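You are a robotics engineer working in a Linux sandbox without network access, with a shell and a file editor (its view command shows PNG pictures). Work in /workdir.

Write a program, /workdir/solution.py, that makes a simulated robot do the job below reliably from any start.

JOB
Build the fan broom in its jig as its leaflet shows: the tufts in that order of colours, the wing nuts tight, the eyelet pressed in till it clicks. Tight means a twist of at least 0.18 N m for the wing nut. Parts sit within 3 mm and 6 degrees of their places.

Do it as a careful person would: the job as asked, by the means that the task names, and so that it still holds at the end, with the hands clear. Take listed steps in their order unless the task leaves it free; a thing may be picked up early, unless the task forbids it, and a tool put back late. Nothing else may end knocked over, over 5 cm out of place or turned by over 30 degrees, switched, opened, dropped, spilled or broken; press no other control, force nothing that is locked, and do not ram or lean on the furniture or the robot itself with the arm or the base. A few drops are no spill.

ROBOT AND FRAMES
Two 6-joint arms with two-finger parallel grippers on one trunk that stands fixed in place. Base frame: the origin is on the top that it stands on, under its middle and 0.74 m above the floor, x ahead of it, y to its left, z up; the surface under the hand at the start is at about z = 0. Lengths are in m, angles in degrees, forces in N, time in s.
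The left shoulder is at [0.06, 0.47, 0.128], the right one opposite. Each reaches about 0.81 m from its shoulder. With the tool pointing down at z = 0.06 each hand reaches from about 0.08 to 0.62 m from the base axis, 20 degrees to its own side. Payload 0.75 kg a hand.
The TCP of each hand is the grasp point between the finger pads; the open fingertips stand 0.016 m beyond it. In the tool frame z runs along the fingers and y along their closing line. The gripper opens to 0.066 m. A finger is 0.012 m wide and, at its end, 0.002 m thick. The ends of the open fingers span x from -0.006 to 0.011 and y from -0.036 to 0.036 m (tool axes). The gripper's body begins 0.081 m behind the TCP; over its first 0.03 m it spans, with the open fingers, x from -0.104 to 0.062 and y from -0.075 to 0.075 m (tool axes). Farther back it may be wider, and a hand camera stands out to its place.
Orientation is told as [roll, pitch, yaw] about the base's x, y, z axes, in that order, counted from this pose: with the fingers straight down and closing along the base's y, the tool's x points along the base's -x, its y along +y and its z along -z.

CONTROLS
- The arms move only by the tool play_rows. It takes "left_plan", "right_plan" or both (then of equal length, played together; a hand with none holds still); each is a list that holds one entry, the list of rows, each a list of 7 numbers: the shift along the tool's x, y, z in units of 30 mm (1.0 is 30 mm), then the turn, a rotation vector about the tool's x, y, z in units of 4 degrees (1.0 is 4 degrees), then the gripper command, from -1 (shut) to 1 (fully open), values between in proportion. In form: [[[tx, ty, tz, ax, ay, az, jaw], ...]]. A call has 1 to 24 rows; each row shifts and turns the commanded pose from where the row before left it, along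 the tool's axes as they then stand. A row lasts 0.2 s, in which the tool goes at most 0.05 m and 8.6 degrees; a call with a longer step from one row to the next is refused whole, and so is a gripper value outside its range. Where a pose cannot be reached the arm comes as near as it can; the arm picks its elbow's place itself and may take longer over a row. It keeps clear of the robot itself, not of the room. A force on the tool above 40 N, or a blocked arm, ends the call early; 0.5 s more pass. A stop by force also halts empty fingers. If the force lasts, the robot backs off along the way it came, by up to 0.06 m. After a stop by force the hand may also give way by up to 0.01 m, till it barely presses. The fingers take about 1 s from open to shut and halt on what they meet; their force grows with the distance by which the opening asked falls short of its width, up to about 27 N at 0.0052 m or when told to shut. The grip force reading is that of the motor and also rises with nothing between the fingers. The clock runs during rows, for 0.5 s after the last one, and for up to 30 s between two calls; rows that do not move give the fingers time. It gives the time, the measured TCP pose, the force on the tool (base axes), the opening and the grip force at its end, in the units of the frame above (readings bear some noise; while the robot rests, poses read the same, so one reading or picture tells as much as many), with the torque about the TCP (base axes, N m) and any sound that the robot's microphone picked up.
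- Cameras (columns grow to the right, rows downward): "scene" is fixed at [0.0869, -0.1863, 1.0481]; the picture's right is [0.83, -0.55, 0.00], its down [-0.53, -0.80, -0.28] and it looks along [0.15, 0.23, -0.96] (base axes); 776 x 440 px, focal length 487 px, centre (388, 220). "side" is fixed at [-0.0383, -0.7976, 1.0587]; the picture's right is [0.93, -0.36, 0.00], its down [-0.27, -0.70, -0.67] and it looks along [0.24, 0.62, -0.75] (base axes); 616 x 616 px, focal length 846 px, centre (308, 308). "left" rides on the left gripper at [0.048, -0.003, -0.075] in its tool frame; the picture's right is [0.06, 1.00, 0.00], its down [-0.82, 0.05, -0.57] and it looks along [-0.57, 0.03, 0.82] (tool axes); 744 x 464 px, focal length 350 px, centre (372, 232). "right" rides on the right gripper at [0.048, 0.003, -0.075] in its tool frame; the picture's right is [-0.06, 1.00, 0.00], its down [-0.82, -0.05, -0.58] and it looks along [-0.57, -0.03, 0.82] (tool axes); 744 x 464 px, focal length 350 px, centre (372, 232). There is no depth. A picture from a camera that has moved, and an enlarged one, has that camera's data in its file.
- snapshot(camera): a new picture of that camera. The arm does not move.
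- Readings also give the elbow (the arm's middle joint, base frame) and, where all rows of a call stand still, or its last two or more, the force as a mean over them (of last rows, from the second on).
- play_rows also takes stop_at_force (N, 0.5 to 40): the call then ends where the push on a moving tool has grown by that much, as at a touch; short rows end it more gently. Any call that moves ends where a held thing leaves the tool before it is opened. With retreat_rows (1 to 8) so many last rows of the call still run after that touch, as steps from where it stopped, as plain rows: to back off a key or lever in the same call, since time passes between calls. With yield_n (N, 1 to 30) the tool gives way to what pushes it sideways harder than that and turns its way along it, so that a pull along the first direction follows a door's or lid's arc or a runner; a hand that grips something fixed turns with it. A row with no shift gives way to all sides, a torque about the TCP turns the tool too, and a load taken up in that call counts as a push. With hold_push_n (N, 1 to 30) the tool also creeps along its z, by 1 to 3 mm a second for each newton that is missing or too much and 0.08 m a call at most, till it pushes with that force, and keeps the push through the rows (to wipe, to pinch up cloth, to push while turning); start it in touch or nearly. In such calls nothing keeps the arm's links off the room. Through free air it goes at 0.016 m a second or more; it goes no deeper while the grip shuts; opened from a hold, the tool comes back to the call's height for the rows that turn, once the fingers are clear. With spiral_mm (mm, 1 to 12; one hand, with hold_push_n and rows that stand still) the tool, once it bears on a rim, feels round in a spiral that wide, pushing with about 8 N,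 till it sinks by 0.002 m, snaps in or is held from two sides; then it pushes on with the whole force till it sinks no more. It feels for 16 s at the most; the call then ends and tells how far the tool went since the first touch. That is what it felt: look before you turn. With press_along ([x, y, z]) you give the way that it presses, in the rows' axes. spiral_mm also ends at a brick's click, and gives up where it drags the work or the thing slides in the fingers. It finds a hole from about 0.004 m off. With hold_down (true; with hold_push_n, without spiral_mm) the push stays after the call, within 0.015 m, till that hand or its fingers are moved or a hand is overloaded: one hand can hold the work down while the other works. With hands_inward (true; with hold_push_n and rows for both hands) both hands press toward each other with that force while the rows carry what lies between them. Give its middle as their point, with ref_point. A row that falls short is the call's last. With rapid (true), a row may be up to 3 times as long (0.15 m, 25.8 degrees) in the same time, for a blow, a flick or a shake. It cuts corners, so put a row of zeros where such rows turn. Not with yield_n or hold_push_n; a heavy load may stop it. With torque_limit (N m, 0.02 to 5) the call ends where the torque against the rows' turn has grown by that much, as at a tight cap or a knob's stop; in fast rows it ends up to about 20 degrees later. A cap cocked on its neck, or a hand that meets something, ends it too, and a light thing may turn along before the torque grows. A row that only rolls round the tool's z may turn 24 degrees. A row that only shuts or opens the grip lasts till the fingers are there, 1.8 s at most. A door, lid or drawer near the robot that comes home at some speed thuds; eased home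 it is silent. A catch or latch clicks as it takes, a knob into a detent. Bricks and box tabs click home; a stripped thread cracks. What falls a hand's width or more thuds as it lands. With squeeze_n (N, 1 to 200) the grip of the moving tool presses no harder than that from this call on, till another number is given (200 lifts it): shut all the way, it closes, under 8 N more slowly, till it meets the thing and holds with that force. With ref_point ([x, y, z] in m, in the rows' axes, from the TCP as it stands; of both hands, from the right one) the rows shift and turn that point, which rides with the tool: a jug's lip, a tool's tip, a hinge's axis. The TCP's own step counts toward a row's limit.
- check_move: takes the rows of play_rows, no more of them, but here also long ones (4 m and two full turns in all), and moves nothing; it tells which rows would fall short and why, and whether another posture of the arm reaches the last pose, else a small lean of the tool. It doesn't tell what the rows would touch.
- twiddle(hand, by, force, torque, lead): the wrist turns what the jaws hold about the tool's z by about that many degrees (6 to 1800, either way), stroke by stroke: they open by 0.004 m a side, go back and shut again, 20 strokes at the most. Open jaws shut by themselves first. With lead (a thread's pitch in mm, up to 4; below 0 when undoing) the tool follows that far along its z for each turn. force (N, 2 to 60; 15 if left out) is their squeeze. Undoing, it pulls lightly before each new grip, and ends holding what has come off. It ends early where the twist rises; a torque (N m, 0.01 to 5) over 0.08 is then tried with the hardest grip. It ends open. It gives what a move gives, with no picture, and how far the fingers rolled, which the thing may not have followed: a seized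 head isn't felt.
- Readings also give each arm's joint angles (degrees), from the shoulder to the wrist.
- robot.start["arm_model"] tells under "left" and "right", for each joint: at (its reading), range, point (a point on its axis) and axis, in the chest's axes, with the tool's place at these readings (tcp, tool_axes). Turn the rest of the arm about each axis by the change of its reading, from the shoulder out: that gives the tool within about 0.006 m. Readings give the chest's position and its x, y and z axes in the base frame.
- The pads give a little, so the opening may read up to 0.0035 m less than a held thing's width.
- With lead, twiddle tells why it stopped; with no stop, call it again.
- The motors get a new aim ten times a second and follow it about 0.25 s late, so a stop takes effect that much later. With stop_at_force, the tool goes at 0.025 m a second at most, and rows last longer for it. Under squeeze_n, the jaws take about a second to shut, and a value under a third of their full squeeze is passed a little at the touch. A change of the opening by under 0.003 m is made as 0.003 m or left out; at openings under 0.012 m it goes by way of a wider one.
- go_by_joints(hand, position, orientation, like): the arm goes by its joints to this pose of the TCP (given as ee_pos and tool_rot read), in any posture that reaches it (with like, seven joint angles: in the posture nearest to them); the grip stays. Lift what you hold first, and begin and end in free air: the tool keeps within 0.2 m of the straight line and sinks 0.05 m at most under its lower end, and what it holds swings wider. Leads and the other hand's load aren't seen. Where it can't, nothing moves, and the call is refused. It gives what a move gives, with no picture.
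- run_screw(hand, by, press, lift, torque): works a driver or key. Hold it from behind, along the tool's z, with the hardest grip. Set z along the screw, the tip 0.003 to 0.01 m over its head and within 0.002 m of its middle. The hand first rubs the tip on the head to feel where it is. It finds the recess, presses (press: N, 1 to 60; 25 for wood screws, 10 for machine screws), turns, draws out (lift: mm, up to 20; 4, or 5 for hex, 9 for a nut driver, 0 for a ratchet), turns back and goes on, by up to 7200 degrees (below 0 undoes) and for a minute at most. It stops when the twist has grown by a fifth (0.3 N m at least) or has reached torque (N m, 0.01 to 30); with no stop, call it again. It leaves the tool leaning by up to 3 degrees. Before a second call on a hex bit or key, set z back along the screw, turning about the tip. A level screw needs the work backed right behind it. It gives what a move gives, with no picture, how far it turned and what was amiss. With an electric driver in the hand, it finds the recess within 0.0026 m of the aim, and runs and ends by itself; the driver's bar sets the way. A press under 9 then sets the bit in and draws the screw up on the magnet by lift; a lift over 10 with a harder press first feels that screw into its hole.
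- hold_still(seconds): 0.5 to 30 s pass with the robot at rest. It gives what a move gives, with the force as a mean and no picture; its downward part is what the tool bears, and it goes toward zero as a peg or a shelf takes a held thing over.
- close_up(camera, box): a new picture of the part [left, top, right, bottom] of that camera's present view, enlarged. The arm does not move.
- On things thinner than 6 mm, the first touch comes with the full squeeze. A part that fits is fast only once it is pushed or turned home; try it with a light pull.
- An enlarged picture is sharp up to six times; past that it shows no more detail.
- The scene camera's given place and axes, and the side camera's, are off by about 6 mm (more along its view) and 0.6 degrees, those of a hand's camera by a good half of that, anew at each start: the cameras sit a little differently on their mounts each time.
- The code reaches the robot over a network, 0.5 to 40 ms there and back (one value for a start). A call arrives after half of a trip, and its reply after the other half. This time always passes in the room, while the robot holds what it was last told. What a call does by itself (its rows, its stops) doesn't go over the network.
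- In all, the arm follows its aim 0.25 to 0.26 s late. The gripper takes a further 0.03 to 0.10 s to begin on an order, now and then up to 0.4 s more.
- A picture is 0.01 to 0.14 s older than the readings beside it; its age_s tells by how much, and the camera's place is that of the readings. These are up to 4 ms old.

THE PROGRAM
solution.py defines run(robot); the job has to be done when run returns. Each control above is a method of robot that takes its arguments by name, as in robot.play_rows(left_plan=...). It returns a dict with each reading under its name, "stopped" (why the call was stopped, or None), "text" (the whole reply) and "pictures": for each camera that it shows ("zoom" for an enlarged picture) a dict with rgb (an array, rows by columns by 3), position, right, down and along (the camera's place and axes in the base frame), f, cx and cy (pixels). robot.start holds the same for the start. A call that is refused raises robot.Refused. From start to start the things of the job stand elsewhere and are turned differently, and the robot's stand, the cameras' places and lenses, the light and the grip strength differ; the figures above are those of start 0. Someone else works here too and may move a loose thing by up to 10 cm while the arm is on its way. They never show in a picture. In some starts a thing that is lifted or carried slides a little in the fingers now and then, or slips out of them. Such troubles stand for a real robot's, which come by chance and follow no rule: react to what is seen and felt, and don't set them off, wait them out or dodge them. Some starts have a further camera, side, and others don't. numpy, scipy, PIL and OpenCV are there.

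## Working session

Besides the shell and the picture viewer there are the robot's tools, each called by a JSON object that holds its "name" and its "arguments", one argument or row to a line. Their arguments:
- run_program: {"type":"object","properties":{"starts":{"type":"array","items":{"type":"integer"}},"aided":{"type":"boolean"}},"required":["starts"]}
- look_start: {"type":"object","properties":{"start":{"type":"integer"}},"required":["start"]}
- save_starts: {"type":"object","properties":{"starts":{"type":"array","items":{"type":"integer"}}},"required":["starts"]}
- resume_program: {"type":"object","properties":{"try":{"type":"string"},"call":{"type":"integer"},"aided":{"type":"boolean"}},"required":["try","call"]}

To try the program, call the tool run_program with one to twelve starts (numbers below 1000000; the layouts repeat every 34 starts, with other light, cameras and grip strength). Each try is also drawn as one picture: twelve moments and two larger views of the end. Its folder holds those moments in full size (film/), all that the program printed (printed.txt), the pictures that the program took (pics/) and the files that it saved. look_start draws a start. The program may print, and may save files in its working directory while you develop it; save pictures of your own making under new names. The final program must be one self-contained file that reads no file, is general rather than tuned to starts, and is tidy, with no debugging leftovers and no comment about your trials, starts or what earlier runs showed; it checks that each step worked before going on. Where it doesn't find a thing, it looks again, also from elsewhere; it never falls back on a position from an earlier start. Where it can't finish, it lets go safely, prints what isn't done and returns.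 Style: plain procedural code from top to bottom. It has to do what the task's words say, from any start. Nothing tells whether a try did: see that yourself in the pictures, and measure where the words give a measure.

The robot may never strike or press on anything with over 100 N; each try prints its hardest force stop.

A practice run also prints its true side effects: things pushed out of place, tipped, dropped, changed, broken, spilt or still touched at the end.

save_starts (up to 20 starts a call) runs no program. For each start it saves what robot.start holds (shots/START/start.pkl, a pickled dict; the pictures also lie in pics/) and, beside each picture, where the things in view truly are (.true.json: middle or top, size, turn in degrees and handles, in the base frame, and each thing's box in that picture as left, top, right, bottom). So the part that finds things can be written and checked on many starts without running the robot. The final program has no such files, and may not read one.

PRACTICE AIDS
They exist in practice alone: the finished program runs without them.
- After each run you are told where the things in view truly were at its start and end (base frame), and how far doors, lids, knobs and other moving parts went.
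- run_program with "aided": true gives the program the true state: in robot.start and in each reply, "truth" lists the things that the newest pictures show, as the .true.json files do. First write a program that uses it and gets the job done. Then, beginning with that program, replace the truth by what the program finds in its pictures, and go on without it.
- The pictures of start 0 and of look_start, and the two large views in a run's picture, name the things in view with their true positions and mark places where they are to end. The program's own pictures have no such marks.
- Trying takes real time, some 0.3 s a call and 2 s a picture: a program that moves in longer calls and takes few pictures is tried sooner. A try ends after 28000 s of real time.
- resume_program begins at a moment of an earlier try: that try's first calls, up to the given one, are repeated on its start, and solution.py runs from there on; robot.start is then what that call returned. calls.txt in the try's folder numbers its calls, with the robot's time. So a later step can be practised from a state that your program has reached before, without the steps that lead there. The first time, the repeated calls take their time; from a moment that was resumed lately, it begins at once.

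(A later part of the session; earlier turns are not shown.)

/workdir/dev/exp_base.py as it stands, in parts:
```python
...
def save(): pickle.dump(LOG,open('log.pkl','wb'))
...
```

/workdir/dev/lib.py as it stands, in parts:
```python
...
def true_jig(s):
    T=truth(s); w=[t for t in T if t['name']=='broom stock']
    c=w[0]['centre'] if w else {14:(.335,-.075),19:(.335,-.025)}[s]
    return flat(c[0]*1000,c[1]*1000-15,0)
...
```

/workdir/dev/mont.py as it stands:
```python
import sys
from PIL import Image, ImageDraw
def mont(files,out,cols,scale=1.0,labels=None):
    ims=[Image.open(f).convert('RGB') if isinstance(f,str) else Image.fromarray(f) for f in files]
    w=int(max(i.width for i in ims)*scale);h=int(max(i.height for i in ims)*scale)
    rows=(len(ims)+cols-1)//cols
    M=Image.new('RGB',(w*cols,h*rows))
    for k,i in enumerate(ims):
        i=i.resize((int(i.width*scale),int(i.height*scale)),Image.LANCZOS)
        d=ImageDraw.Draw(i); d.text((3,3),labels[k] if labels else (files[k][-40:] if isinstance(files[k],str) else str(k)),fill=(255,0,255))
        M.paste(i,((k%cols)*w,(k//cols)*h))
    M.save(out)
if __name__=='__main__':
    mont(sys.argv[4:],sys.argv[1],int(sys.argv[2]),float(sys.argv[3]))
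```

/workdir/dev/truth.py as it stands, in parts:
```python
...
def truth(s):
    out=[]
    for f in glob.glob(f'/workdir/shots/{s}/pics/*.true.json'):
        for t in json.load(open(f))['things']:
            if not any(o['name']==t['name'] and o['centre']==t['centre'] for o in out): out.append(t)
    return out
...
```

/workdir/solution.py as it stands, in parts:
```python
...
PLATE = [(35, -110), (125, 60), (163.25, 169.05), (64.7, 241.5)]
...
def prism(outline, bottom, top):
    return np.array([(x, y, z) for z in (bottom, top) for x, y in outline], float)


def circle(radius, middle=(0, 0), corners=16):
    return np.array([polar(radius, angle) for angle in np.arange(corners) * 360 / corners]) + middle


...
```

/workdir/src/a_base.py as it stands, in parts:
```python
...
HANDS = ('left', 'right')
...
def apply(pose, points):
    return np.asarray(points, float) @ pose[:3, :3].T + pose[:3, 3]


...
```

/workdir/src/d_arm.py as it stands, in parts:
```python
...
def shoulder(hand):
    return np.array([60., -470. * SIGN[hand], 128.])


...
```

```bash
cd /workdir && cat src/g_handle.py exp/common.py dev/hook.py dev/build.py dev/lib.py
```

```text
# ---------------------------------------------------------------- picking up and putting down

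PARTS = []
SHAPES = {'clamp': clamp_solids, 'washer': washer_solids, 'nut': nut_solids, 'eyelet': eyelet_solids}
MIDDLE = {'tuft': (0, 40, 0), 'clamp': (0, 101, 4.5), 'washer': (0, 0, 1.25), 'nut': (0, 0, 10), 'eyelet': (0, 0, 14)}
ENTRY = {'tuft': 14., 'clamp': 21.5, 'washer': 12.5, 'nut': 0., 'eyelet': 9.}


def make_part(kind, colour=None):
    solids = tuft_solids(colour) if kind == 'tuft' else SHAPES[kind]()
    model = make_model(solids, {'tuft': 2, 'clamp': 3}.get(kind, 1))
    pieces = arc(73, 129, 54, 0, 9, 4) if kind == 'clamp' else [model['corners']]
    return dict(kind=kind, colour=colour, solids=solids, model=model, pieces=pieces, pose=None, done=False)


def middle_of(part):
    return apply(part['pose'], MIDDLE[part['kind']])


def grip(point, depth, width, spare, yaw, pitch, roll=0):
    """A way to hold a part: the tool's pose on it, with the fingertips so deep beyond the point they press on."""
    return dict(pose=shift(*point) @ pointing(yaw, pitch, roll) @ shift(-TIP[0], 0, depth - TIP[2]),
                width=width, opening=min(FULL_OPEN, width + 2 * spare))


def grips(kind):
    around = range(0, 360, 15)
    if kind == 'tuft':
        return [grip((0, 48, 0), 3.5, 14, 5.5, yaw, pitch, roll)
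                for yaw in (90, -90) for pitch in range(-30, 31, 10) for roll in (-14, -7, 0, 7, 14)]
    if kind == 'clamp':
        return [grip((0, 101, 4.5), 2.5, 56, 5, yaw, pitch) for yaw in (0, 180) for pitch in range(-18, 19, 6)]
    if kind == 'washer':
        return [grip((0, 0, 1.25), 3, 22, 6, yaw, pitch) for yaw in around for pitch in range(-24, 25, 8)]
    if kind == 'nut':
        return [grip((0, 0, 16), 3, 36, 7, yaw, pitch) for yaw in (90, -90) for pitch in range(-135, 136, 5)]
    return [grip((0, 0, 17), 3, 23, 6, yaw, pitch) for yaw in around for pitch in range(-24, 25, 8)]


def obstacles(without):
    """The jig and all the parts but one."""
    return ROOM['fittings'] + [faces(apply(part['pose'], piece)) for part in PARTS
                               if part is not without and part['pose'] is not None for piece in part['pieces']]


def effort(hand, pose, opening, solids, rise):
    """How awkward it is to work at this pose of the tool and to rise from it; infinite where it cannot be done."""
    q, above = joints_for(hand, pose), joints_for(hand, shift(z=rise) @ pose)
    if q is None or above is None:
        return np.inf
    fingers, body = apply(pose, finger_points(opening)[:, :3]), apply(pose, BODY[:, :3])
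    far = min(clearance(hand, q, ROOM['tall'], np.vstack([BODY, finger_points(opening)])), (body[:, 2] - BODY[:, 3]).min())
    if fingers[:, 2].min() < .1 or far < 6:
        return np.inf
    near = min(distance(solids, fingers).min(), (distance(solids, body) - BODY[:, 3]).min() - 5)
    if near < .3:
        return np.inf
    stretch = max(0, 60 - min(q[2], above[2])) / 14
    return (lean(pose) / 20) ** 2 + stretch ** 2 + 3 / (near + .5) + 20 / far + (max(abs(q[5]), abs(above[5])) / 170) ** 6


def look_at_part(hand, part, doubt):
    """Fit the part's pose in a close picture; tells whether it is there."""
    pic = take_close(hand, apply(part['pose'], part['model']['points']), 2 * doubt + 3)
    scale = pic['f'] / project(pic, middle_of(part))[1]
    reaches = [int(max(3, doubt * scale * share)) for share in (2, 1.2, .6, .3)] + [3]
    pose, share, count, _ = fit_model(part['model'], [pic], part['pose'], (doubt, doubt, 1, 2, 2, 1.5 * doubt), reaches,
                                      shift(*middle_of(part)))
    say('look', part['kind'], '%.2f' % share, count, untwist(inv(shift(*middle_of(part))) @ pose @ inv(part['pose']) @ shift(*middle_of(part))))
    if share > .45 and count > 20:
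        part['pose'] = pose
    return share > .45 and count > 20


def pick(hand, part, hold):
    arm = ARM[hand]
    take_turn(hand)
    arm['jaw'] = FULL_OPEN
    travel(hand, part['pose'] @ hold['pose'] @ shift(z=-45))
    if not look_at_part(hand, part, 5):
        raise Trouble('not seen')
    arm['jaw'] = min(FULL_OPEN, hold['opening'] + 14)
    slide(hand, part['pose'] @ hold['pose'] @ shift(z=-18))
    settle(hand, part['pose'] @ hold['pose'] @ shift(z=-18), 1.5)
    if not look_at_part(hand, part, 2):
        raise Trouble('not seen')
    arm['jaw'] = hold['opening']
    goal = part['pose'] @ hold['pose']
    slide(hand, goal @ shift(z=-3), 5)
    say('down', apply(tool(hand), TIP) - apply(goal @ shift(z=-3), TIP))
    settle(hand, goal, .8)
    say('settled', apply(tool(hand), TIP) - apply(goal, TIP))
    reply = jaws(hand, 0)
    say('shut', arm['width'], reply[hand + '_finger_force'], apply(tool(hand), TIP) - apply(goal, TIP))
    held = inv(tool(hand)) @ part['pose']
    arm.update(held=shift(y=-apply(held @ hold['pose'], TIP)[1]) @ held, part=part)
    corners = apply(held, np.vstack(part['pieces'])[::2])
    arm['load'] = np.c_[corners, np.zeros(len(corners))]
    slide(hand, shift(z=20) @ tool(hand), 7)


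def look_in_hand(hand, pic, doubt=1.):
    arm, part = ARM[hand], ARM[hand]['part']
    frame = pic['tool'] @ shift(TIP[0], 0, TIP[2] - 3)
    scale = pic['f'] / 100
    pose, share, count, spread = fit_model(part['model'], [pic], pic['tool'] @ arm['held'], np.array((2, .5, 1, 1.5, 4, 1.5)) * doubt,
                                           [int(max(3, r * scale * doubt)) for r in (4, 2, 1)] + [3], frame)
    say('in hand %.2f' % share, count, untwist(inv(frame) @ pose @ inv(pic['tool'] @ arm['held']) @ frame), 'sp', spread)
    if share > .4:
        arm['held'] = inv(pic['tool']) @ pose
    pic['note']['held'] = (part['kind'], part['colour'], pose)
    return share > .4


def look_at_seat(hand, pic, point):
    """The jig's pose as this picture has it."""
    part = ARM[hand].get('part')
    for piece in part['pieces'] if part else ():
        hide(pic, pic['tool'] @ ARM[hand]['held'], piece, 5)
    frame = shift(*apply(ROOM['jig'], point))
    pose, share, count, spread = fit_model(ROOM['model'], [pic], ROOM['jig'], (3, 3, 2, .5, .5, .5), (14, 8, 4, 3), frame)
    say('jig %.2f' % share, count, untwist(inv(frame) @ pose @ inv(ROOM['jig']) @ frame), 'sp', spread)
    pic['note']['jig'] = pose
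    return pose if share > .4 else ROOM['jig']


def line_up(hand, seat, height, tolerance):
    """Bring the held part over its seat by sight; gives the tool's pose that seats it."""
    arm, kind = ARM[hand], ARM[hand]['part']['kind']
    for _ in range(5):
        pic = take(hand)
        look_in_hand(hand, pic)
        place = look_at_seat(hand, pic, apply(seat, MIDDLE[kind])) @ seat
        if kind not in ('tuft', 'clamp'):
            now = tool(hand) @ arm['held']
            place = place @ turn('z', heading(inv(place) @ now))
        goal = place @ inv(arm['held'])
        middle = shift(*MIDDLE[kind]) if kind in ('tuft', 'clamp') else np.eye(4)
        miss = untwist(inv(shift(z=height) @ place @ middle) @ tool(hand) @ arm['held'] @ middle)
        say('miss', miss)
        if norm(miss[:2]) + 1.4 * abs(miss[5]) < tolerance and abs(miss[2]) < 2:
            break
        slide(hand, shift(z=height) @ goal, 6)
        settle(hand, shift(z=height) @ goal, tolerance * .7)
    return goal


def let_go(hand, opening):
    jaws(hand, opening)
    ARM[hand].update(load=np.zeros((0, 4)), part=None)


def add_to_jig(part):
    part['done'] = True
    solids = jig_solids()
    for other in (other for other in PARTS if other['done']):
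        pose = inv(ROOM['jig']) @ other['pose']
        if other['kind'] == 'clamp':
            solids += [(apply(shift(z=FAN_TOP), corners), material) for corners, material in other['solids']]
        else:
            solids += [(apply(pose, corners), UNSURE) for corners, _ in other['solids']]
    ROOM['model'] = make_model(solids, 3)



def choose(part,seats,holds=None,rise=25,hands=HANDS,free=True):
    solids=obstacles(part); best=(np.inf,)
    for hand in hands:
        for hold in holds or grips(part['kind']):
            a=effort(hand,part['pose']@hold['pose'],hold['opening'],solids,20)
            if a<best[0]:
                for seat in seats:
                    b=effort(hand,seat@hold['pose'],hold['width']+6,solids,rise)
                    if a+b<best[0]: best=(a+b,hand,hold,seat)
    say('choose',part['kind'],best[:2],(lean(part['pose']@best[2]['pose']),lean(best[3]@best[2]['pose'])) if len(best)>1 else None)
    return best
def put(part,seat,gap,tol,free=False):
    J=ROOM['jig']; e=ENTRY[part['kind']]
    seats=[J@seat@turn('z',a) for a in (range(0,360,30) if free else [0])]
    best=choose(part,[shift(z=gap)@s for s in seats],rise=e+8)
    if len(best)<2: return
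    _,hand,hold,s=best
    pick(hand,part,hold); look_in_hand(hand,take(hand))
    travel(hand,shift(z=e+8-gap)@s@inv(ARM[hand]['held']))
    goal=line_up(hand,seat,e+2.5,tol)
    for h in np.arange(e-3,gap-.1,-4).tolist()+[gap]:
        slide(hand,shift(z=h)@goal,2.5); say('desc',h,apply(tool(hand),TIP)-apply(shift(z=h)@goal,TIP),ROOM['reply'][hand+'_contact_force'])
    settle(hand,shift(z=gap)@goal,1.,3); say('at',apply(tool(hand),TIP)-apply(shift(z=gap)@goal,TIP))
    look_in_hand(hand,take(hand))
    let_go(hand,hold['width']+8)
    slide(hand,tool(hand)@shift(z=-45),10); jaws(hand,FULL_OPEN)
    part['pose']=goal@ARM[hand]['held']; look_at_part(hand,part,2); add_to_jig(part); tell_truth({'clamp':'bar'}.get(part['kind'],part['kind']))
    return hand

def upright(part,spots):
    best=(np.inf,); sol=obstacles(part)
    for hand in HANDS:
        for hold in grips('nut'):
            a=effort(hand,part['pose']@hold['pose'],hold['opening'],sol,20)
            if a==np.inf: continue
            for tip in range(-20,21,5):
                for x,y in spots:
                    for yaw in range(0,360,30):
                        seat=flat(x,y,yaw,6.75*np.sin(np.radians(abs(tip))))@turn('x',tip)
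                        if (seat@hold['pose'])[2,2]>-.45: continue
                        c=a+(tip/8)**2
                        if c<best[0]:
                            c+=effort(hand,seat@hold['pose'],44,sol,20)
                            if c<best[0]: best=(c,hand,hold,seat,tip)
    _,hand,hold,seat,tip=best
    say('upright',best[:2],tip,lean(part['pose']@hold['pose']),lean(seat@hold['pose']),(seat@hold['pose'])[2,0],seat[:3,3])
    pick(hand,part,hold); look_in_hand(hand,take(hand)); tell_truth('nut')
    travel(hand,shift(z=15)@seat@inv(ARM[hand]['held']))
    look_in_hand(hand,take(hand))
    goal=shift(z=.5)@seat@inv(ARM[hand]['held'])
    slide(hand,shift(z=4)@goal,4); slide(hand,goal,2); say('at',apply(tool(hand),TIP)-apply(goal,TIP)); settle(hand,goal,1.,3)
    part['pose']=tool(hand)@ARM[hand]['held']; say(untwist(part['pose'])); take(hand); tell_truth('nut')
    let_go(hand,50); slide(hand,tool(hand)@shift(z=-40),10); jaws(hand,FULL_OPEN)
    part['pose']=flat(*part['pose'][:2,3],heading(part['pose']))
    look_at_part(hand,part,2); tell_truth('nut')
def reading(hand): 
    r=ROOM['reply']; return 'F',r[hand+'_contact_force'],'T',r[hand+'_ft_torque'],'w',r[hand+'_gripper_width'],r[hand+'_finger_force']
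def raw(hand,rows,**o):
    r=call('play_rows',**{hand+'_plan':[[list(map(float,x)) for x in rows]]},**o); ARM[hand]['sent']=forward(hand,ARM[hand]['q']+SAG); return r
def text(r): say([l for l in r['text'].split('\n') if not any(k in l for k in('left_','elbow','chest','joint','truth'))])

def roll(hand,angle,step=20,**o):
    n=int(np.ceil(abs(angle)/step)); arm=ARM[hand]; q5=arm['q'][5]
    r=call('play_rows',**{hand+'_plan':[[[0,0,0,0,0,angle/n/4,arm['jaw']/33-1]]*n]},**o)
    arm['sent']=forward(hand,arm['q']) if r['stopped'] else arm['sent']@turn('z',angle)
    say('roll',angle,'went %.1f'%(SIGN[hand]*(arm['q'][5]-q5)),*reading(hand),[l for l in r['text'].split('\n') if 'sound' in l or 'hear' in l]); return r
def nut_z(hand,part):
    take(hand); tell_truth('nut')

# ================= DEV HOOKS =================
import pickle as _pk, time as _time
LOG=[]; CALLS=[]; _T0=_time.time()
np.set_printoptions(precision=2,suppress=True,linewidth=200)
_call=call
def call(control,**a):
    moment(); t=_time.time(); reply=_call(control,**a)
    ROOM['after']={h:(ARM[h]['sent'],ARM[h]['jaw']) for h in HANDS}
    ROOM['t']=reply.get('t',ROOM.get('t',0)); ROOM['reply']=reply
    if 'truth' in reply: ROOM['truth']=reply['truth']
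    CALLS.append((control,_time.time()-t,{h:(ARM[h]['q'].copy(),inverse(h,ARM[h]['sent'])) for h in HANDS},[k[:-5] for k in a if k.endswith('_plan')],reply.get('stopped'),{h:reply.get(h+'_contact_force',[0]*3)+reply.get(h+'_ft_torque',[0]*3) for h in HANDS},ROOM.get('tag')))
    if reply.get('stopped'): say('STOP',reply['stopped'])
    return reply
def say(*a): print('[%d t%.0f p%d]'%(len(CALLS),ROOM.get('t',0),len(LOG)),*a,flush=True)
_prepare=prepare
def prepare(camera,raw):
    pic=_prepare(camera,raw); r=dict(raw); r['rgb']=cv2.imencode('.png',np.asarray(raw['rgb']))[1]
    import sys; f=sys._getframe(1); tag=[]
    while f and len(tag)<5: tag.append(f.f_code.co_name); f=f.f_back
    LOG.append(dict(camera=camera,raw=r,pose=pic['pose'],tag=ROOM.get('tag'),stack=tag,call=len(CALLS),truth=ROOM.get('truth'),
        arm={k:v for k,v in ARM[camera].items()} if camera in HANDS else None,jig=ROOM.get('jig'),note={}))
    pic['note']=LOG[-1]['note']
    return pic
MOMENTS={}
def moment():
    arms={h:dict(ARM[h]) for h in HANDS}
    for h,(s,j) in ROOM.get('after',{}).items(): arms[h].update(sent=s,jaw=j)
    idx={h:[i for i,p in enumerate(PARTS) if p is arms[h].get('part')] for h in HANDS}
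    MOMENTS['%.2f'%ROOM.get('t',0)]=(arms,{k:v for k,v in ROOM.items() if k not in('robot','reply','truth')},[dict(p) for p in PARTS],len(CALLS),idx)
def dump():
    moment(); _pk.dump(MOMENTS,open('moments.pkl','wb'))
    _pk.dump(LOG,open('log.pkl','wb')); _pk.dump(CALLS,open('calls.pkl','wb'))
    _pk.dump((ARM,{k:v for k,v in ROOM.items() if k not in('robot','reply')}),open('state.pkl','wb'))
    say('real %.0f s, in calls %.0f s'%(_time.time()-_T0,sum(c[1] for c in CALLS)))

import os as _os, re as _re
START=int((_re.findall(r'start(\d+)',_os.getcwd()) or [-1])[-1])
COLS=dict(red=RED,yellow=YELLOW,green=GREEN,blue=BLUE)
def tpose(t):
    n=t['name'].split()[-1]; x,y,z=np.array(t['centre'])*1000; a=t['yaw']
    if n=='nut': return flat(x,y,a,6.75)@turn('x',90)@shift(z=-10) if t['tilt']>45 else flat(x,y,a,z-10)
    if n=='washer': return flat(x,y,0,12)
    if n=='eyelet': return flat(x,y,0,0)
    if n=='bar': return flat(x,y,a+90)@shift(0,-86)
    return flat(x,y,a+90,7)@shift(0,-85)
def parts_from_truth():
    import json,glob
    T=[]
    for f in glob.glob(f'/workdir/shots/{START%34}/pics/*.true.json'):
        for t in json.load(open(f))['things']:
            if not any(o['name']==t['name'] and o['centre']==t['centre'] for o in T): T.append(t)
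    for t in T:
        n=t['name'].split()[-1]
        if n not in('nut','washer','eyelet','bar','tuft') or t['centre'][1]<-.56: continue
        p=make_part({'bar':'clamp'}.get(n,n),COLS.get(t['name'].split()[0])); p['pose']=tpose(t); PARTS.append(p)
def tell_truth(word):
    J=[t for t in ROOM.get('truth') or [] if word in t['name']]
    h=ROOM.get('near'); J=[t for t in J if h is None or norm(np.array(t['centre'][:2])*1000-h)<40]
    say('TRUTH',[(t['name'][:6],t['centre'],t['yaw'],t['tilt'],t['foot_top_z']) for t in J])
def checkpoint(label=''): say('CHECKPOINT',label)
def restore(robot,run=None):
    if not robot.start.get('t',0)>0: return False
    import glob
    for f in sorted(glob.glob('/workdir/runs/%s_start%d/moments.pkl'%('%03d'%run if run else '*',START)))[::-1]:
        M=_pk.load(open(f,'rb')); k=min(M,key=lambda k:abs(float(k)-robot.start['t']))
        if abs(float(k)-robot.start['t'])<.45: break
    else: raise Exception('no moment %s'%robot.start['t'])
    a,r,p,n,idx=M[k]
    ARM.update(a); ROOM.update(r,robot=robot,reply=robot.start); PARTS[:]=p; CALLS[:]=[('x',0,None,[],None)]*n
    for h in HANDS: ARM[h]['part']=PARTS[idx[h][0]] if idx[h] else None
    say('restored from',f); return True
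import sys,glob
# usage: build.py final | build.py dev | build.py EXPFILE
src=''.join(open(f).read() for f in sorted(glob.glob('/workdir/src/[a-z]_*.py')))
a=sys.argv[1]
if a!='final':
    src+=open('/workdir/dev/hook.py').read()
    if a!='dev': src+=open(a).read()
    src+='''
_run=run
def run(robot):
    try: _run(robot)
    finally: dump()
'''
open('/workdir/solution.py','w').write(src.rstrip('\n')+'\n')
compile(src,'solution.py','exec'); print('built',src.count('\n'),'lines')
import glob,sys,pickle,time,os
sys.path.insert(0,'/workdir/dev')
for _f in sorted(glob.glob('/workdir/src/[a-y]_*.py')): exec(compile(open(_f).read(),_f,'exec'))
from mont import mont
from truth import truth
np.set_printoptions(precision=2,suppress=True,linewidth=200)
def start(s): return pickle.load(open(f'/workdir/shots/{s}/start.pkl','rb'))
def u8(a): return np.clip(a,0,255).astype(np.uint8)
def overlay(pic,model,pose,s=2,im=None,col=(0,255,0),edges=None):
    if im is None: im=cv2.resize(u8(pic['rgb']),None,fx=s,fy=s,interpolation=cv2.INTER_CUBIC)
    P=(edges or outline)(model,pic,pose)[0]
    for u,v in project(pic,P,pose)[0]: cv2.circle(im,(int(u*s*16)-8,int(v*s*16)-8),16,col,-1,cv2.LINE_AA,4)
    return im
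def true_jig(s):
    T=truth(s); w=[t for t in T if t['name']=='broom stock']
    c=w[0]['centre'] if w else {14:(.335,-.075),19:(.335,-.025)}[s]
    return flat(c[0]*1000,c[1]*1000-15,0)
def rundir(n): return glob.glob(f'/workdir/runs/{n:03d}_*')[0] if isinstance(n,int) else '/workdir/runs/%03d_start%d'%n
def loadlog(n):
    L=pickle.load(open(rundir(n)+'/log.pkl','rb'))
    for l in L: l['raw']['rgb']=cv2.imdecode(l['raw']['rgb'],1)
    return L
def loadstate(n):
    a,r=pickle.load(open(rundir(n)+'/state.pkl','rb')); ARM.update(a); ROOM.update(r)
def repic(l):
    if l['arm']: ARM[l['camera']].update(l['arm'])
    pic=prepare(l['camera'],l['raw'])
    if not l['arm']: pic['pose']=l['pose']
    return pic
def say(*a): print(*a)
def scatter(series,w=300,h=240,title='',lim=None):
    im=np.full((h,w,3),255,np.uint8); X=np.concatenate([s[0] for s in series]); Y=np.concatenate([s[1] for s in series])
    x0,x1,y0,y1=lim or (X.min(),X.max()+1e-9,Y.min(),Y.max()+1e-9)
    f=lambda x,y:(int(8+(x-x0)/(x1-x0)*(w-16)),int(h-8-(y-y0)/(y1-y0)*(h-16)))
    cv2.line(im,f(x0,0),f(x1,0),(200,200,200)); cv2.line(im,f(0,y0),f(0,y1),(200,200,200))
    for (xs,ys),c in zip(series,[(220,0,0),(0,150,0),(0,0,220),(0,0,0),(200,120,0),(150,0,150)]*5):
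        for x,y in zip(xs,ys): cv2.circle(im,f(x,y),2,c,-1)
    cv2.putText(im,title+' x%.2f..%.2f y%.2f..%.2f'%(x0,x1,y0,y1),(2,10),0,.35,(0,0,0)); cv2.rectangle(im,(0,0),(w-1,h-1),(0,0,0))
    return im
```

```bash
cd /workdir && cat /tmp/det.py /tmp/det2.py
```

```text
exec(open('/workdir/dev/lib.py').read())
REST={'nut':[shift(z=7)@turn('x',90)@shift(z=-10),np.eye(4)],'washer':[np.eye(4)],'eyelet':[np.eye(4)]}
def edge_layers(rgb,seen,k):
    light=np.log(cv2.GaussianBlur(rgb,(0,0),.6)+12)
    gy,gx=np.gradient(light,axis=(0,1))
    field=((gx+1j*gy)**2).sum(2)
    return field/(np.abs(field)+k*k)*cv2.erode(seen.astype(np.uint8),np.ones((3,3)))
def match(pic,model,poses,height,radius,k=.04):
    x,y=poses[0][:2,3]; R=radius+28
    rgb,seen,places=top_view(pic,(x-R,x+R+.5,y-R,y+R+.5),height,1)
    field=edge_layers(rgb,seen,k); eye=pic['pose'][:3,3]
    blank=dict(pic,free=np.ones_like(pic['free']))
    best=np.zeros((2*radius+1,)*2); which=best.astype(int)
    for i,pose in enumerate(poses):
        points,normals,_=outline(model,blank,pose)
        if len(points)<10: continue
        px=project(pic,points,pose)[0]
        def down(px):
            rays=np.c_[(px-pic['centre'])/pic['f'],np.ones(len(px))]@pic['pose'][:3,:3].T
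            return (eye+rays*((height-eye[2])/rays[:,2:]))[:,:2]@(1,1j)
        c=down(px); t=down(px+normals[:,::-1]*(1,-1))-c
        c=c-x-1j*y; w=-np.conj(t/abs(t))**2
        u,v=(np.clip(np.round(a),-28,28).astype(int)+28 for a in(c.real,c.imag))
        score=sum((field[b:b+2*radius+1,a:a+2*radius+1]*ww).real for a,b,ww in zip(u,v,w))/len(w)
        which[score>best]=i; best=np.maximum(best,score)
    return best,which
if __name__=='__main__':
  P={k:make_part(k) for k in REST}
  for s in (2,15,20,24):
    L=loadlog((12,s)); loadstate((12,s)); T=truth(s)
    J=ROOM['jig']@inv(true_jig(s))
    for i,l in enumerate(L):
        if l['tag']!='sweep': continue
        pic=repic(l)
        for t in T:
            k=t['name'].split()[-1]
            if k not in REST or t['centre'][1]<-.56: continue
            c=apply(J,np.array(t['centre'])*1000); px,d=project(pic,c)
            if not in_view(pic,px[None])[0] or norm(c[:2]-pic['pose'][:2,3])>.9*pic['pose'][2,3]: continue
            fl=12 if k=='washer' else 0; t0=time.time()
            poses=[flat(c[0],c[1],a,fl)@REST[k][0] for a in (range(0,360,10) if k=='nut' else [0])]
            b,w=match(pic,P[k]['model'],poses,c[2],50)
            j=np.unravel_index(b.argmax(),b.shape); near=b[40:61,40:61].max(); bb=b.copy(); bb[35:66,35:66]=0
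            print(s,i,k,'d%.0f near %.2f far %.2f'%(d,near,bb.max()),np.array(j[::-1])-50,wrap(w[j]*10-t['yaw']) if k=='nut' else '','%.2fs'%(time.time()-t0))
exec(open('/workdir/dev/lib.py').read())
def spot_coloured(pic,solids,colour,rest,area,yaws,cell=2.5):
    rgb,seen,places=top_view(pic,area,7,cell)
    like=likeness(rgb,colour,.17)*seen
    coloured=[c for c,m in solids if m==colour]; R=norm(apply(rest,np.vstack(coloured))[:,:2],axis=1).max()+14
    def stencil(yaw):
        inner=paint(coloured,turn('z',yaw)@rest,R,cell); around=cv2.dilate(inner,np.ones((9,9)))-cv2.dilate(inner,np.ones((3,3))); inner=cv2.erode(inner,np.ones((2,2)))
        return [inner/inner.sum()-around/around.sum()]
    s,y=best_matches([like],stencil,yaws); out=[]
    while s.max()>.25 and len(out)<6:
        j=np.unravel_index(s.argmax(),s.shape); out.append((s[j],flat(*places[j][:2],y[j])@rest)); s[norm(places-places[j],axis=2)<R*.7]=0
    return out
C=dict(red=RED,yellow=YELLOW,green=GREEN,blue=BLUE)
T0=time.time(); good={};bad={}
for s in range(34):
    st=start(s); T=truth(s)
    for cam in ('scene','side'):
        if cam not in st['pictures']: continue
        raw=st['pictures'][cam]; pic=picture(raw,given_pose(raw)); J=true_jig(s)
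        for name in ('red','yellow','green','blue','clamp'):
            if name=='clamp': out=spot_coloured(pic,clamp_solids(),RED,shift(0,-101),(-50,720,-590,620),range(0,360,6)); mid=(0,86,0)
            else: out=spot_coloured(pic,tuft_solids(C[name]),C[name],shift(0,-30,7),(-50,720,-590,620),range(0,180,6)); mid=(0,30,0)
            tt=[np.array(t['centre'][:2])*1000+(0 if name=='clamp' else 53.5*np.array([np.cos(np.radians(t['yaw'])),np.sin(np.radians(t['yaw']))])) for t in T if t['name'].startswith(name)]
            for sc,p in out:
                d=min([norm(apply(p,mid)[:2]-c) for c in tt]+[999])
                (good if d<28 else bad).setdefault(name,[]).append((round(float(sc),2),s,cam[:2],*apply(inv(J)@p,mid)[:2].round().astype(int).tolist()))
print(time.time()-T0)
for n in good: print(n,len(good[n]),np.percentile([g[0] for g in good[n]],[2,10,25,50,90]),'bad',len(bad.get(n,[])),sorted(bad.get(n,[]))[::-1][:7])
```

View /workdir/start0/pics/000_scene.png

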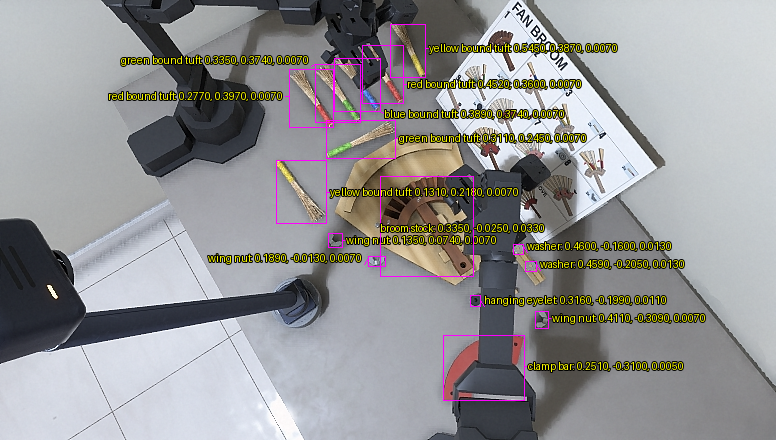

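```bash
cd /workdir && cat exp/n4.py | sed -n 1,200p; echo ------; cat exp/n5.py | tail -40; echo -----; tail -25 exp/e2.py; cat dev/truth.py dev/mont.py; ls runs
```

```text
def choose(part,seats,holds=None,rise=25,hands=HANDS,free=True):
    solids=obstacles(part); best=(np.inf,)
    for hand in hands:
        for hold in holds or grips(part['kind']):
            a=effort(hand,part['pose']@hold['pose'],hold['opening'],solids,20)
            if a<best[0]:
                for seat in seats:
                    b=effort(hand,seat@hold['pose'],hold['width']+6,solids,rise)
                    if a+b<best[0]: best=(a+b,hand,hold,seat)
    say('choose',part['kind'],best[:2],(lean(part['pose']@best[2]['pose']),lean(best[3]@best[2]['pose'])) if len(best)>1 else None)
    return best
def put(part,seat,gap,tol,free=False):
    J=ROOM['jig']; e=ENTRY[part['kind']]
    seats=[J@seat@turn('z',a) for a in (range(0,360,30) if free else [0])]
    best=choose(part,[shift(z=gap)@s for s in seats],rise=e+8)
    if len(best)<2: return
    _,hand,hold,s=best
    pick(hand,part,hold); look_in_hand(hand,take(hand))
    travel(hand,shift(z=e+8-gap)@s@inv(ARM[hand]['held']))
    goal=line_up(hand,seat,e+2.5,tol)
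    for h in np.arange(e-3,gap-.1,-4).tolist()+[gap]:
        slide(hand,shift(z=h)@goal,2.5); say('desc',h,apply(tool(hand),TIP)-apply(shift(z=h)@goal,TIP),ROOM['reply'][hand+'_contact_force'])
    settle(hand,shift(z=gap)@goal,1.,3); say('at',apply(tool(hand),TIP)-apply(shift(z=gap)@goal,TIP))
    look_in_hand(hand,take(hand))
    let_go(hand,hold['width']+8)
    slide(hand,tool(hand)@shift(z=-45),10); jaws(hand,FULL_OPEN)
    part['pose']=goal@ARM[hand]['held']; look_at_part(hand,part,2); add_to_jig(part); tell_truth({'clamp':'bar'}.get(part['kind'],part['kind']))
    return hand

def upright(part,spots):
    best=(np.inf,); sol=obstacles(part)
    for hand in HANDS:
        for hold in grips('nut'):
            a=effort(hand,part['pose']@hold['pose'],hold['opening'],sol,20)
            if a==np.inf: continue
            for tip in range(-20,21,5):
                for x,y in spots:
                    for yaw in range(0,360,30):
                        seat=flat(x,y,yaw,6.75*np.sin(np.radians(abs(tip))))@turn('x',tip)
                        if (seat@hold['pose'])[2,2]>-.45: continue
                        c=a+(tip/8)**2
                        if c<best[0]:
                            c+=effort(hand,seat@hold['pose'],44,sol,20)
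                            if c<best[0]: best=(c,hand,hold,seat,tip)
    _,hand,hold,seat,tip=best
    say('upright',best[:2],tip,lean(part['pose']@hold['pose']),lean(seat@hold['pose']),(seat@hold['pose'])[2,0],seat[:3,3])
    pick(hand,part,hold); look_in_hand(hand,take(hand)); tell_truth('nut')
    travel(hand,shift(z=15)@seat@inv(ARM[hand]['held']))
    look_in_hand(hand,take(hand))
    goal=shift(z=.5)@seat@inv(ARM[hand]['held'])
    slide(hand,shift(z=4)@goal,4); slide(hand,goal,2); say('at',apply(tool(hand),TIP)-apply(goal,TIP)); settle(hand,goal,1.,3)
    part['pose']=tool(hand)@ARM[hand]['held']; say(untwist(part['pose'])); take(hand); tell_truth('nut')
    let_go(hand,50); slide(hand,tool(hand)@shift(z=-40),10); jaws(hand,FULL_OPEN)
    part['pose']=flat(*part['pose'][:2,3],heading(part['pose']))
    look_at_part(hand,part,2); tell_truth('nut')
def reading(hand): 
    r=ROOM['reply']; return 'F',r[hand+'_contact_force'],'T',r[hand+'_ft_torque'],'w',r[hand+'_gripper_width'],r[hand+'_finger_force']
def raw(hand,rows,**o):
    r=call('play_rows',**{hand+'_plan':[[list(map(float,x)) for x in rows]]},**o); ARM[hand]['sent']=forward(hand,ARM[hand]['q']+SAG); return r
def text(r): say([l for l in r['text'].split('\n') if not any(k in l for k in('left_','elbow','chest','joint','truth'))])

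def roll(hand,angle,step=20,**o):
    n=int(np.ceil(abs(angle)/step)); arm=ARM[hand]; q5=arm['q'][5]
    r=call('play_rows',**{hand+'_plan':[[[0,0,0,0,0,angle/n/4,arm['jaw']/33-1]]*n]},**o)
    arm['sent']=forward(hand,arm['q']) if r['stopped'] else arm['sent']@turn('z',angle)
    say('roll',angle,'went %.1f'%(SIGN[hand]*(arm['q'][5]-q5)),*reading(hand),[l for l in r['text'].split('\n') if 'sound' in l or 'hear' in l]); return r
def nut_z(hand,part):
    take(hand); tell_truth('nut')

def run(robot):
    restore(robot,21); hand='right'; part=ARM[hand]['part']; goal=ROOM['goal']
    part['pose']=tool(hand)@ARM[hand]['held']
    let_go(hand,22); take(hand); tell_truth('nut')
    axis=goal@ARM[hand]['held']; say('q',ARM[hand]['q'])
    at=lambda z,yaw: shift(*axis[:2,3],z+TIP[2])@pointing(yaw)
    y0=heading(tool(hand)@turn('y',180))
    slide(hand,at(80,y0),8); take(hand); tell_truth('nut')
    for k in range(4):
        back=-160-ARM[hand]['q'][5]; roll(hand,back,24)
        y=heading(tool(hand)@turn('y',180)); settle(hand,at(80,y),1,3)
        take(hand); tell_truth('nut'); t=[t for t in ROOM['truth'] if 'nut' in t['name'] and norm(np.array(t['centre'][:2])*1000-ROOM['near'])<40][0]
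        d=wrap(t['yaw']-y,180); d=d if d<10 else d-180
        roll(hand,-d,24); y+=d
        slide(hand,at(53,y),5); say('down',apply(tool(hand),[0,0,TIP[2]])-(*axis[:2,3],53),ARM[hand]['q'])
        roll(hand,165-ARM[hand]['q'][5],20,torque_limit=.15); take(hand); tell_truth('nut')
        y=heading(tool(hand)@turn('y',180))
        slide(hand,at(80,y),8)
------
                        c=a+(tip/8)**2
                        if c<best[0]:
                            c+=effort(hand,seat@hold['pose'],44,sol,20)
                            if c<best[0]: best=(c,hand,hold,seat,tip)
    _,hand,hold,seat,tip=best
    say('upright',best[:2],tip,lean(part['pose']@hold['pose']),lean(seat@hold['pose']),(seat@hold['pose'])[2,0],seat[:3,3])
    pick(hand,part,hold); look_in_hand(hand,take(hand)); tell_truth('nut')
    travel(hand,shift(z=15)@seat@inv(ARM[hand]['held']))
    look_in_hand(hand,take(hand))
    goal=shift(z=.5)@seat@inv(ARM[hand]['held'])
    slide(hand,shift(z=4)@goal,4); slide(hand,goal,2); say('at',apply(tool(hand),TIP)-apply(goal,TIP)); settle(hand,goal,1.,3)
    part['pose']=tool(hand)@ARM[hand]['held']; say(untwist(part['pose'])); take(hand); tell_truth('nut')
    let_go(hand,50); slide(hand,tool(hand)@shift(z=-40),10); jaws(hand,FULL_OPEN)
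    part['pose']=flat(*part['pose'][:2,3],heading(part['pose']))
    look_at_part(hand,part,2); tell_truth('nut')
def reading(hand): 
    r=ROOM['reply']; return 'F',r[hand+'_contact_force'],'T',r[hand+'_ft_torque'],'w',r[hand+'_gripper_width'],r[hand+'_finger_force']
def raw(hand,rows,**o):
    r=call('play_rows',**{hand+'_plan':[[list(map(float,x)) for x in rows]]},**o); ARM[hand]['sent']=forward(hand,ARM[hand]['q']+SAG); return r
def text(r): say([l for l in r['text'].split('\n') if not any(k in l for k in('left_','elbow','chest','joint','truth'))])

def roll(hand,angle,step=20,**o):
    n=int(np.ceil(abs(angle)/step)); arm=ARM[hand]; q5=arm['q'][5]
    r=call('play_rows',**{hand+'_plan':[[[0,0,0,0,0,angle/n/4,arm['jaw']/33-1]]*n]},**o)
    arm['sent']=forward(hand,arm['q']) if r['stopped'] else arm['sent']@turn('z',angle)
    say('roll',angle,'went %.1f'%(SIGN[hand]*(arm['q'][5]-q5)),*reading(hand),[l for l in r['text'].split('\n') if 'sound' in l or 'hear' in l]); return r
def nut_z(hand,part):
    take(hand); tell_truth('nut')

def run(robot):
    restore(robot,22); hand='right'; arm=ARM[hand]
    say(arm['q'],tool(hand)[:3,3])
    for k in range(14):
        roll(hand,-12); jaws(hand,46); roll(hand,-180,24); jaws(hand,22)
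        r=roll(hand,192,20,torque_limit=.08); take(hand); tell_truth('nut')
        if r['stopped']: break
    checkpoint('seated')
    roll(hand,-12); jaws(hand,46); roll(hand,-180,24); jaws(hand,22)
    for lim in (.1,.15,.2,.25,.3,.4,.5,.6,.8,1.):
        r=roll(hand,60,3,torque_limit=lim); say(lim,'q5',arm['q'][5],r['text'].split('\n')[-1][:150]); take(hand); tell_truth('nut'); roll(hand,-10)
-----
    r=ROOM['reply']; return 'F',r[hand+'_contact_force'],'T',r[hand+'_ft_torque'],'w',r[hand+'_gripper_width'],r[hand+'_finger_force']
def raw(hand,rows,**o):
    r=call('play_rows',**{hand+'_plan':[[list(map(float,x)) for x in rows]]},**o); ARM[hand]['sent']=forward(hand,ARM[hand]['q']+SAG); return r
def text(r): say([l for l in r['text'].split('\n') if not any(k in l for k in('left_','elbow','chest','joint','truth'))])

def roll(hand,angle,step=20,**o):
    n=int(np.ceil(abs(angle)/step)); arm=ARM[hand]; q5=arm['q'][5]
    r=call('play_rows',**{hand+'_plan':[[[0,0,0,0,0,angle/n/4,arm['jaw']/33-1]]*n]},**o)
    arm['sent']=forward(hand,arm['q']) if r['stopped'] else arm['sent']@turn('z',angle)
    say('roll',angle,'went %.1f'%(SIGN[hand]*(arm['q'][5]-q5)),*reading(hand),[l for l in r['text'].split('\n') if 'sound' in l or 'hear' in l]); return r
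def nut_z(hand,part):
    take(hand); tell_truth('nut')

def run(robot):
    restore(robot,20); hand='right'; arm=ARM[hand]
    part=[p for p in PARTS if p['kind']=='eyelet'][0]; part.update({k:v for k,v in make_part('eyelet').items() if k!='pose'})
    seat=shift(*EYE_HOLE,HANDLE_TOP)
    _,hand,hold,s=choose(part,[ROOM['jig']@seat@turn('z',a) for a in range(0,360,30)])
    pick(hand,part,hold); look_in_hand(hand,take(hand)); look_in_hand(hand,take_close(hand,apply(tool(hand)@arm['held'],part['model']['points']),3))
    travel(hand,shift(z=6)@s@inv(ARM[hand]['held']))
    goal=line_up(hand,seat,2,.6); ROOM['goal']=goal; checkpoint('lined up'); ROOM['near']=np.array([335,-225.])
    for h in (0,-3,-6,-9,-12,-15,-18,-21):
        r=slide(hand,shift(z=h)@goal,2.5); say('desc',h,apply(tool(hand),TIP)-apply(goal,TIP),*reading(hand),[k for k in r if not k.startswith(HANDS)]); take(hand); tell_truth('eyelet')
    for n in (10,20,30):
        r=raw(hand,[[0,0,0,0,0,0,-1]]*10,hold_push_n=n); say(n,apply(tool(hand),TIP)-apply(goal,TIP)); text(r); take(hand); tell_truth('eyelet')
import json,glob,pickle
def truth(s):
    out=[]
    for f in glob.glob(f'/workdir/shots/{s}/pics/*.true.json'):
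        for t in json.load(open(f))['things']:
            if not any(o['name']==t['name'] and o['centre']==t['centre'] for o in out): out.append(t)
    return out
if __name__=='__main__':
  for s in range(34):
    T=truth(s)
    print('---',s, 'side' in pickle.load(open(f'/workdir/shots/{s}/start.pkl','rb'))['pictures'])
    by={}
    for t in T: by.setdefault(t['name'],[]).append(t)
    line=''
    for n in sorted(by):
        line+=n.replace(' bound tuft','')[:8]+':'+' '.join('(%d,%d,%d%s)'%(t['centre'][0]*1000,t['centre'][1]*1000,t['yaw'],'' if t['tilt']==0 else ' t%d'%t['tilt']) for t in by[n])+'; '
    print(line)
import sys
from PIL import Image, ImageDraw
def mont(files,out,cols,scale=1.0,labels=None):
    ims=[Image.open(f).convert('RGB') if isinstance(f,str) else Image.fromarray(f) for f in files]
    w=int(max(i.width for i in ims)*scale);h=int(max(i.height for i in ims)*scale)
    rows=(len(ims)+cols-1)//cols
    M=Image.new('RGB',(w*cols,h*rows))
    for k,i in enumerate(ims):
        i=i.resize((int(i.width*scale),int(i.height*scale)),Image.LANCZOS)
        d=ImageDraw.Draw(i); d.text((3,3),labels[k] if labels else (files[k][-40:] if isinstance(files[k],str) else str(k)),fill=(255,0,255))
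        M.paste(i,((k%cols)*w,(k//cols)*h))
    M.save(out)
if __name__=='__main__':
    mont(sys.argv[4:],sys.argv[1],int(sys.argv[2]),float(sys.argv[3]))
002_start1
004_start0
005_start0
006_start0
007_start2
008_start2
009_start2
010_start2
011_start29
011_start3
011_start7
012_start15
012_start2
012_start20
012_start24
013_start11
013_start8
014_start11
014_start8
015_start11
016_start11
017_start11
018_start11
019_start11
020_start11
021_start11
022_start11
023_start11
024_start11
025_start11
026_start11
027_start11
```

```bash
cd /workdir && cat > /tmp/lay.py <<'E'
exec(open('/workdir/dev/lib.py').read())
im=np.full((1300,900,3),255,np.uint8)
f=lambda x,y:(int(x+100),int(650-y))
for s in range(34):
    J=true_jig(s); T=truth(s)
    cv2.polylines(im,[np.array([f(*p[:2]) for p in apply(J,prism(PLATE,0,0)[:8])])],True,(220,200,150),1)
    cnt={}
    for t in T:
        x,y=np.array(t['centre'][:2])*1000; n=t['name'].split()[-1]
        if y<-560: continue
        cnt[n]=cnt.get(n,0)+1
        d=np.array([np.cos(np.radians(t['yaw'])),np.sin(np.radians(t['yaw']))])
        if n=='tuft': cv2.line(im,f(*((x,y)+d*85)),f(*((x,y)+d*25)),(0,160,0),2); cv2.line(im,f(*((x,y)-d*85)),f(*((x,y)+d*25)),(200,220,200),1)
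        if n=='nut': cv2.circle(im,f(x,y),5,(0,0,255),-1)
        if n=='eyelet': cv2.circle(im,f(x,y),5,(0,0,0),-1)
        if n=='bar': cv2.circle(im,f(x,y),7,(255,0,0),-1); cv2.line(im,f(x,y),f(*((x,y)-d*25)),(255,0,0),1)
for h in HANDS:
    cv2.circle(im,f(*shoulder(h)[:2]),108,(0,0,0),1); cv2.circle(im,f(*shoulder(h)[:2]),567,(150,150,150),1)
cv2.circle(im,f(0,0),50,(0,0,0),1)
from PIL import Image; Image.fromarray(im).resize((720,1040)).save('viz/lay.png')
E
python3 /tmp/lay.py
```

```text
(no output)
```

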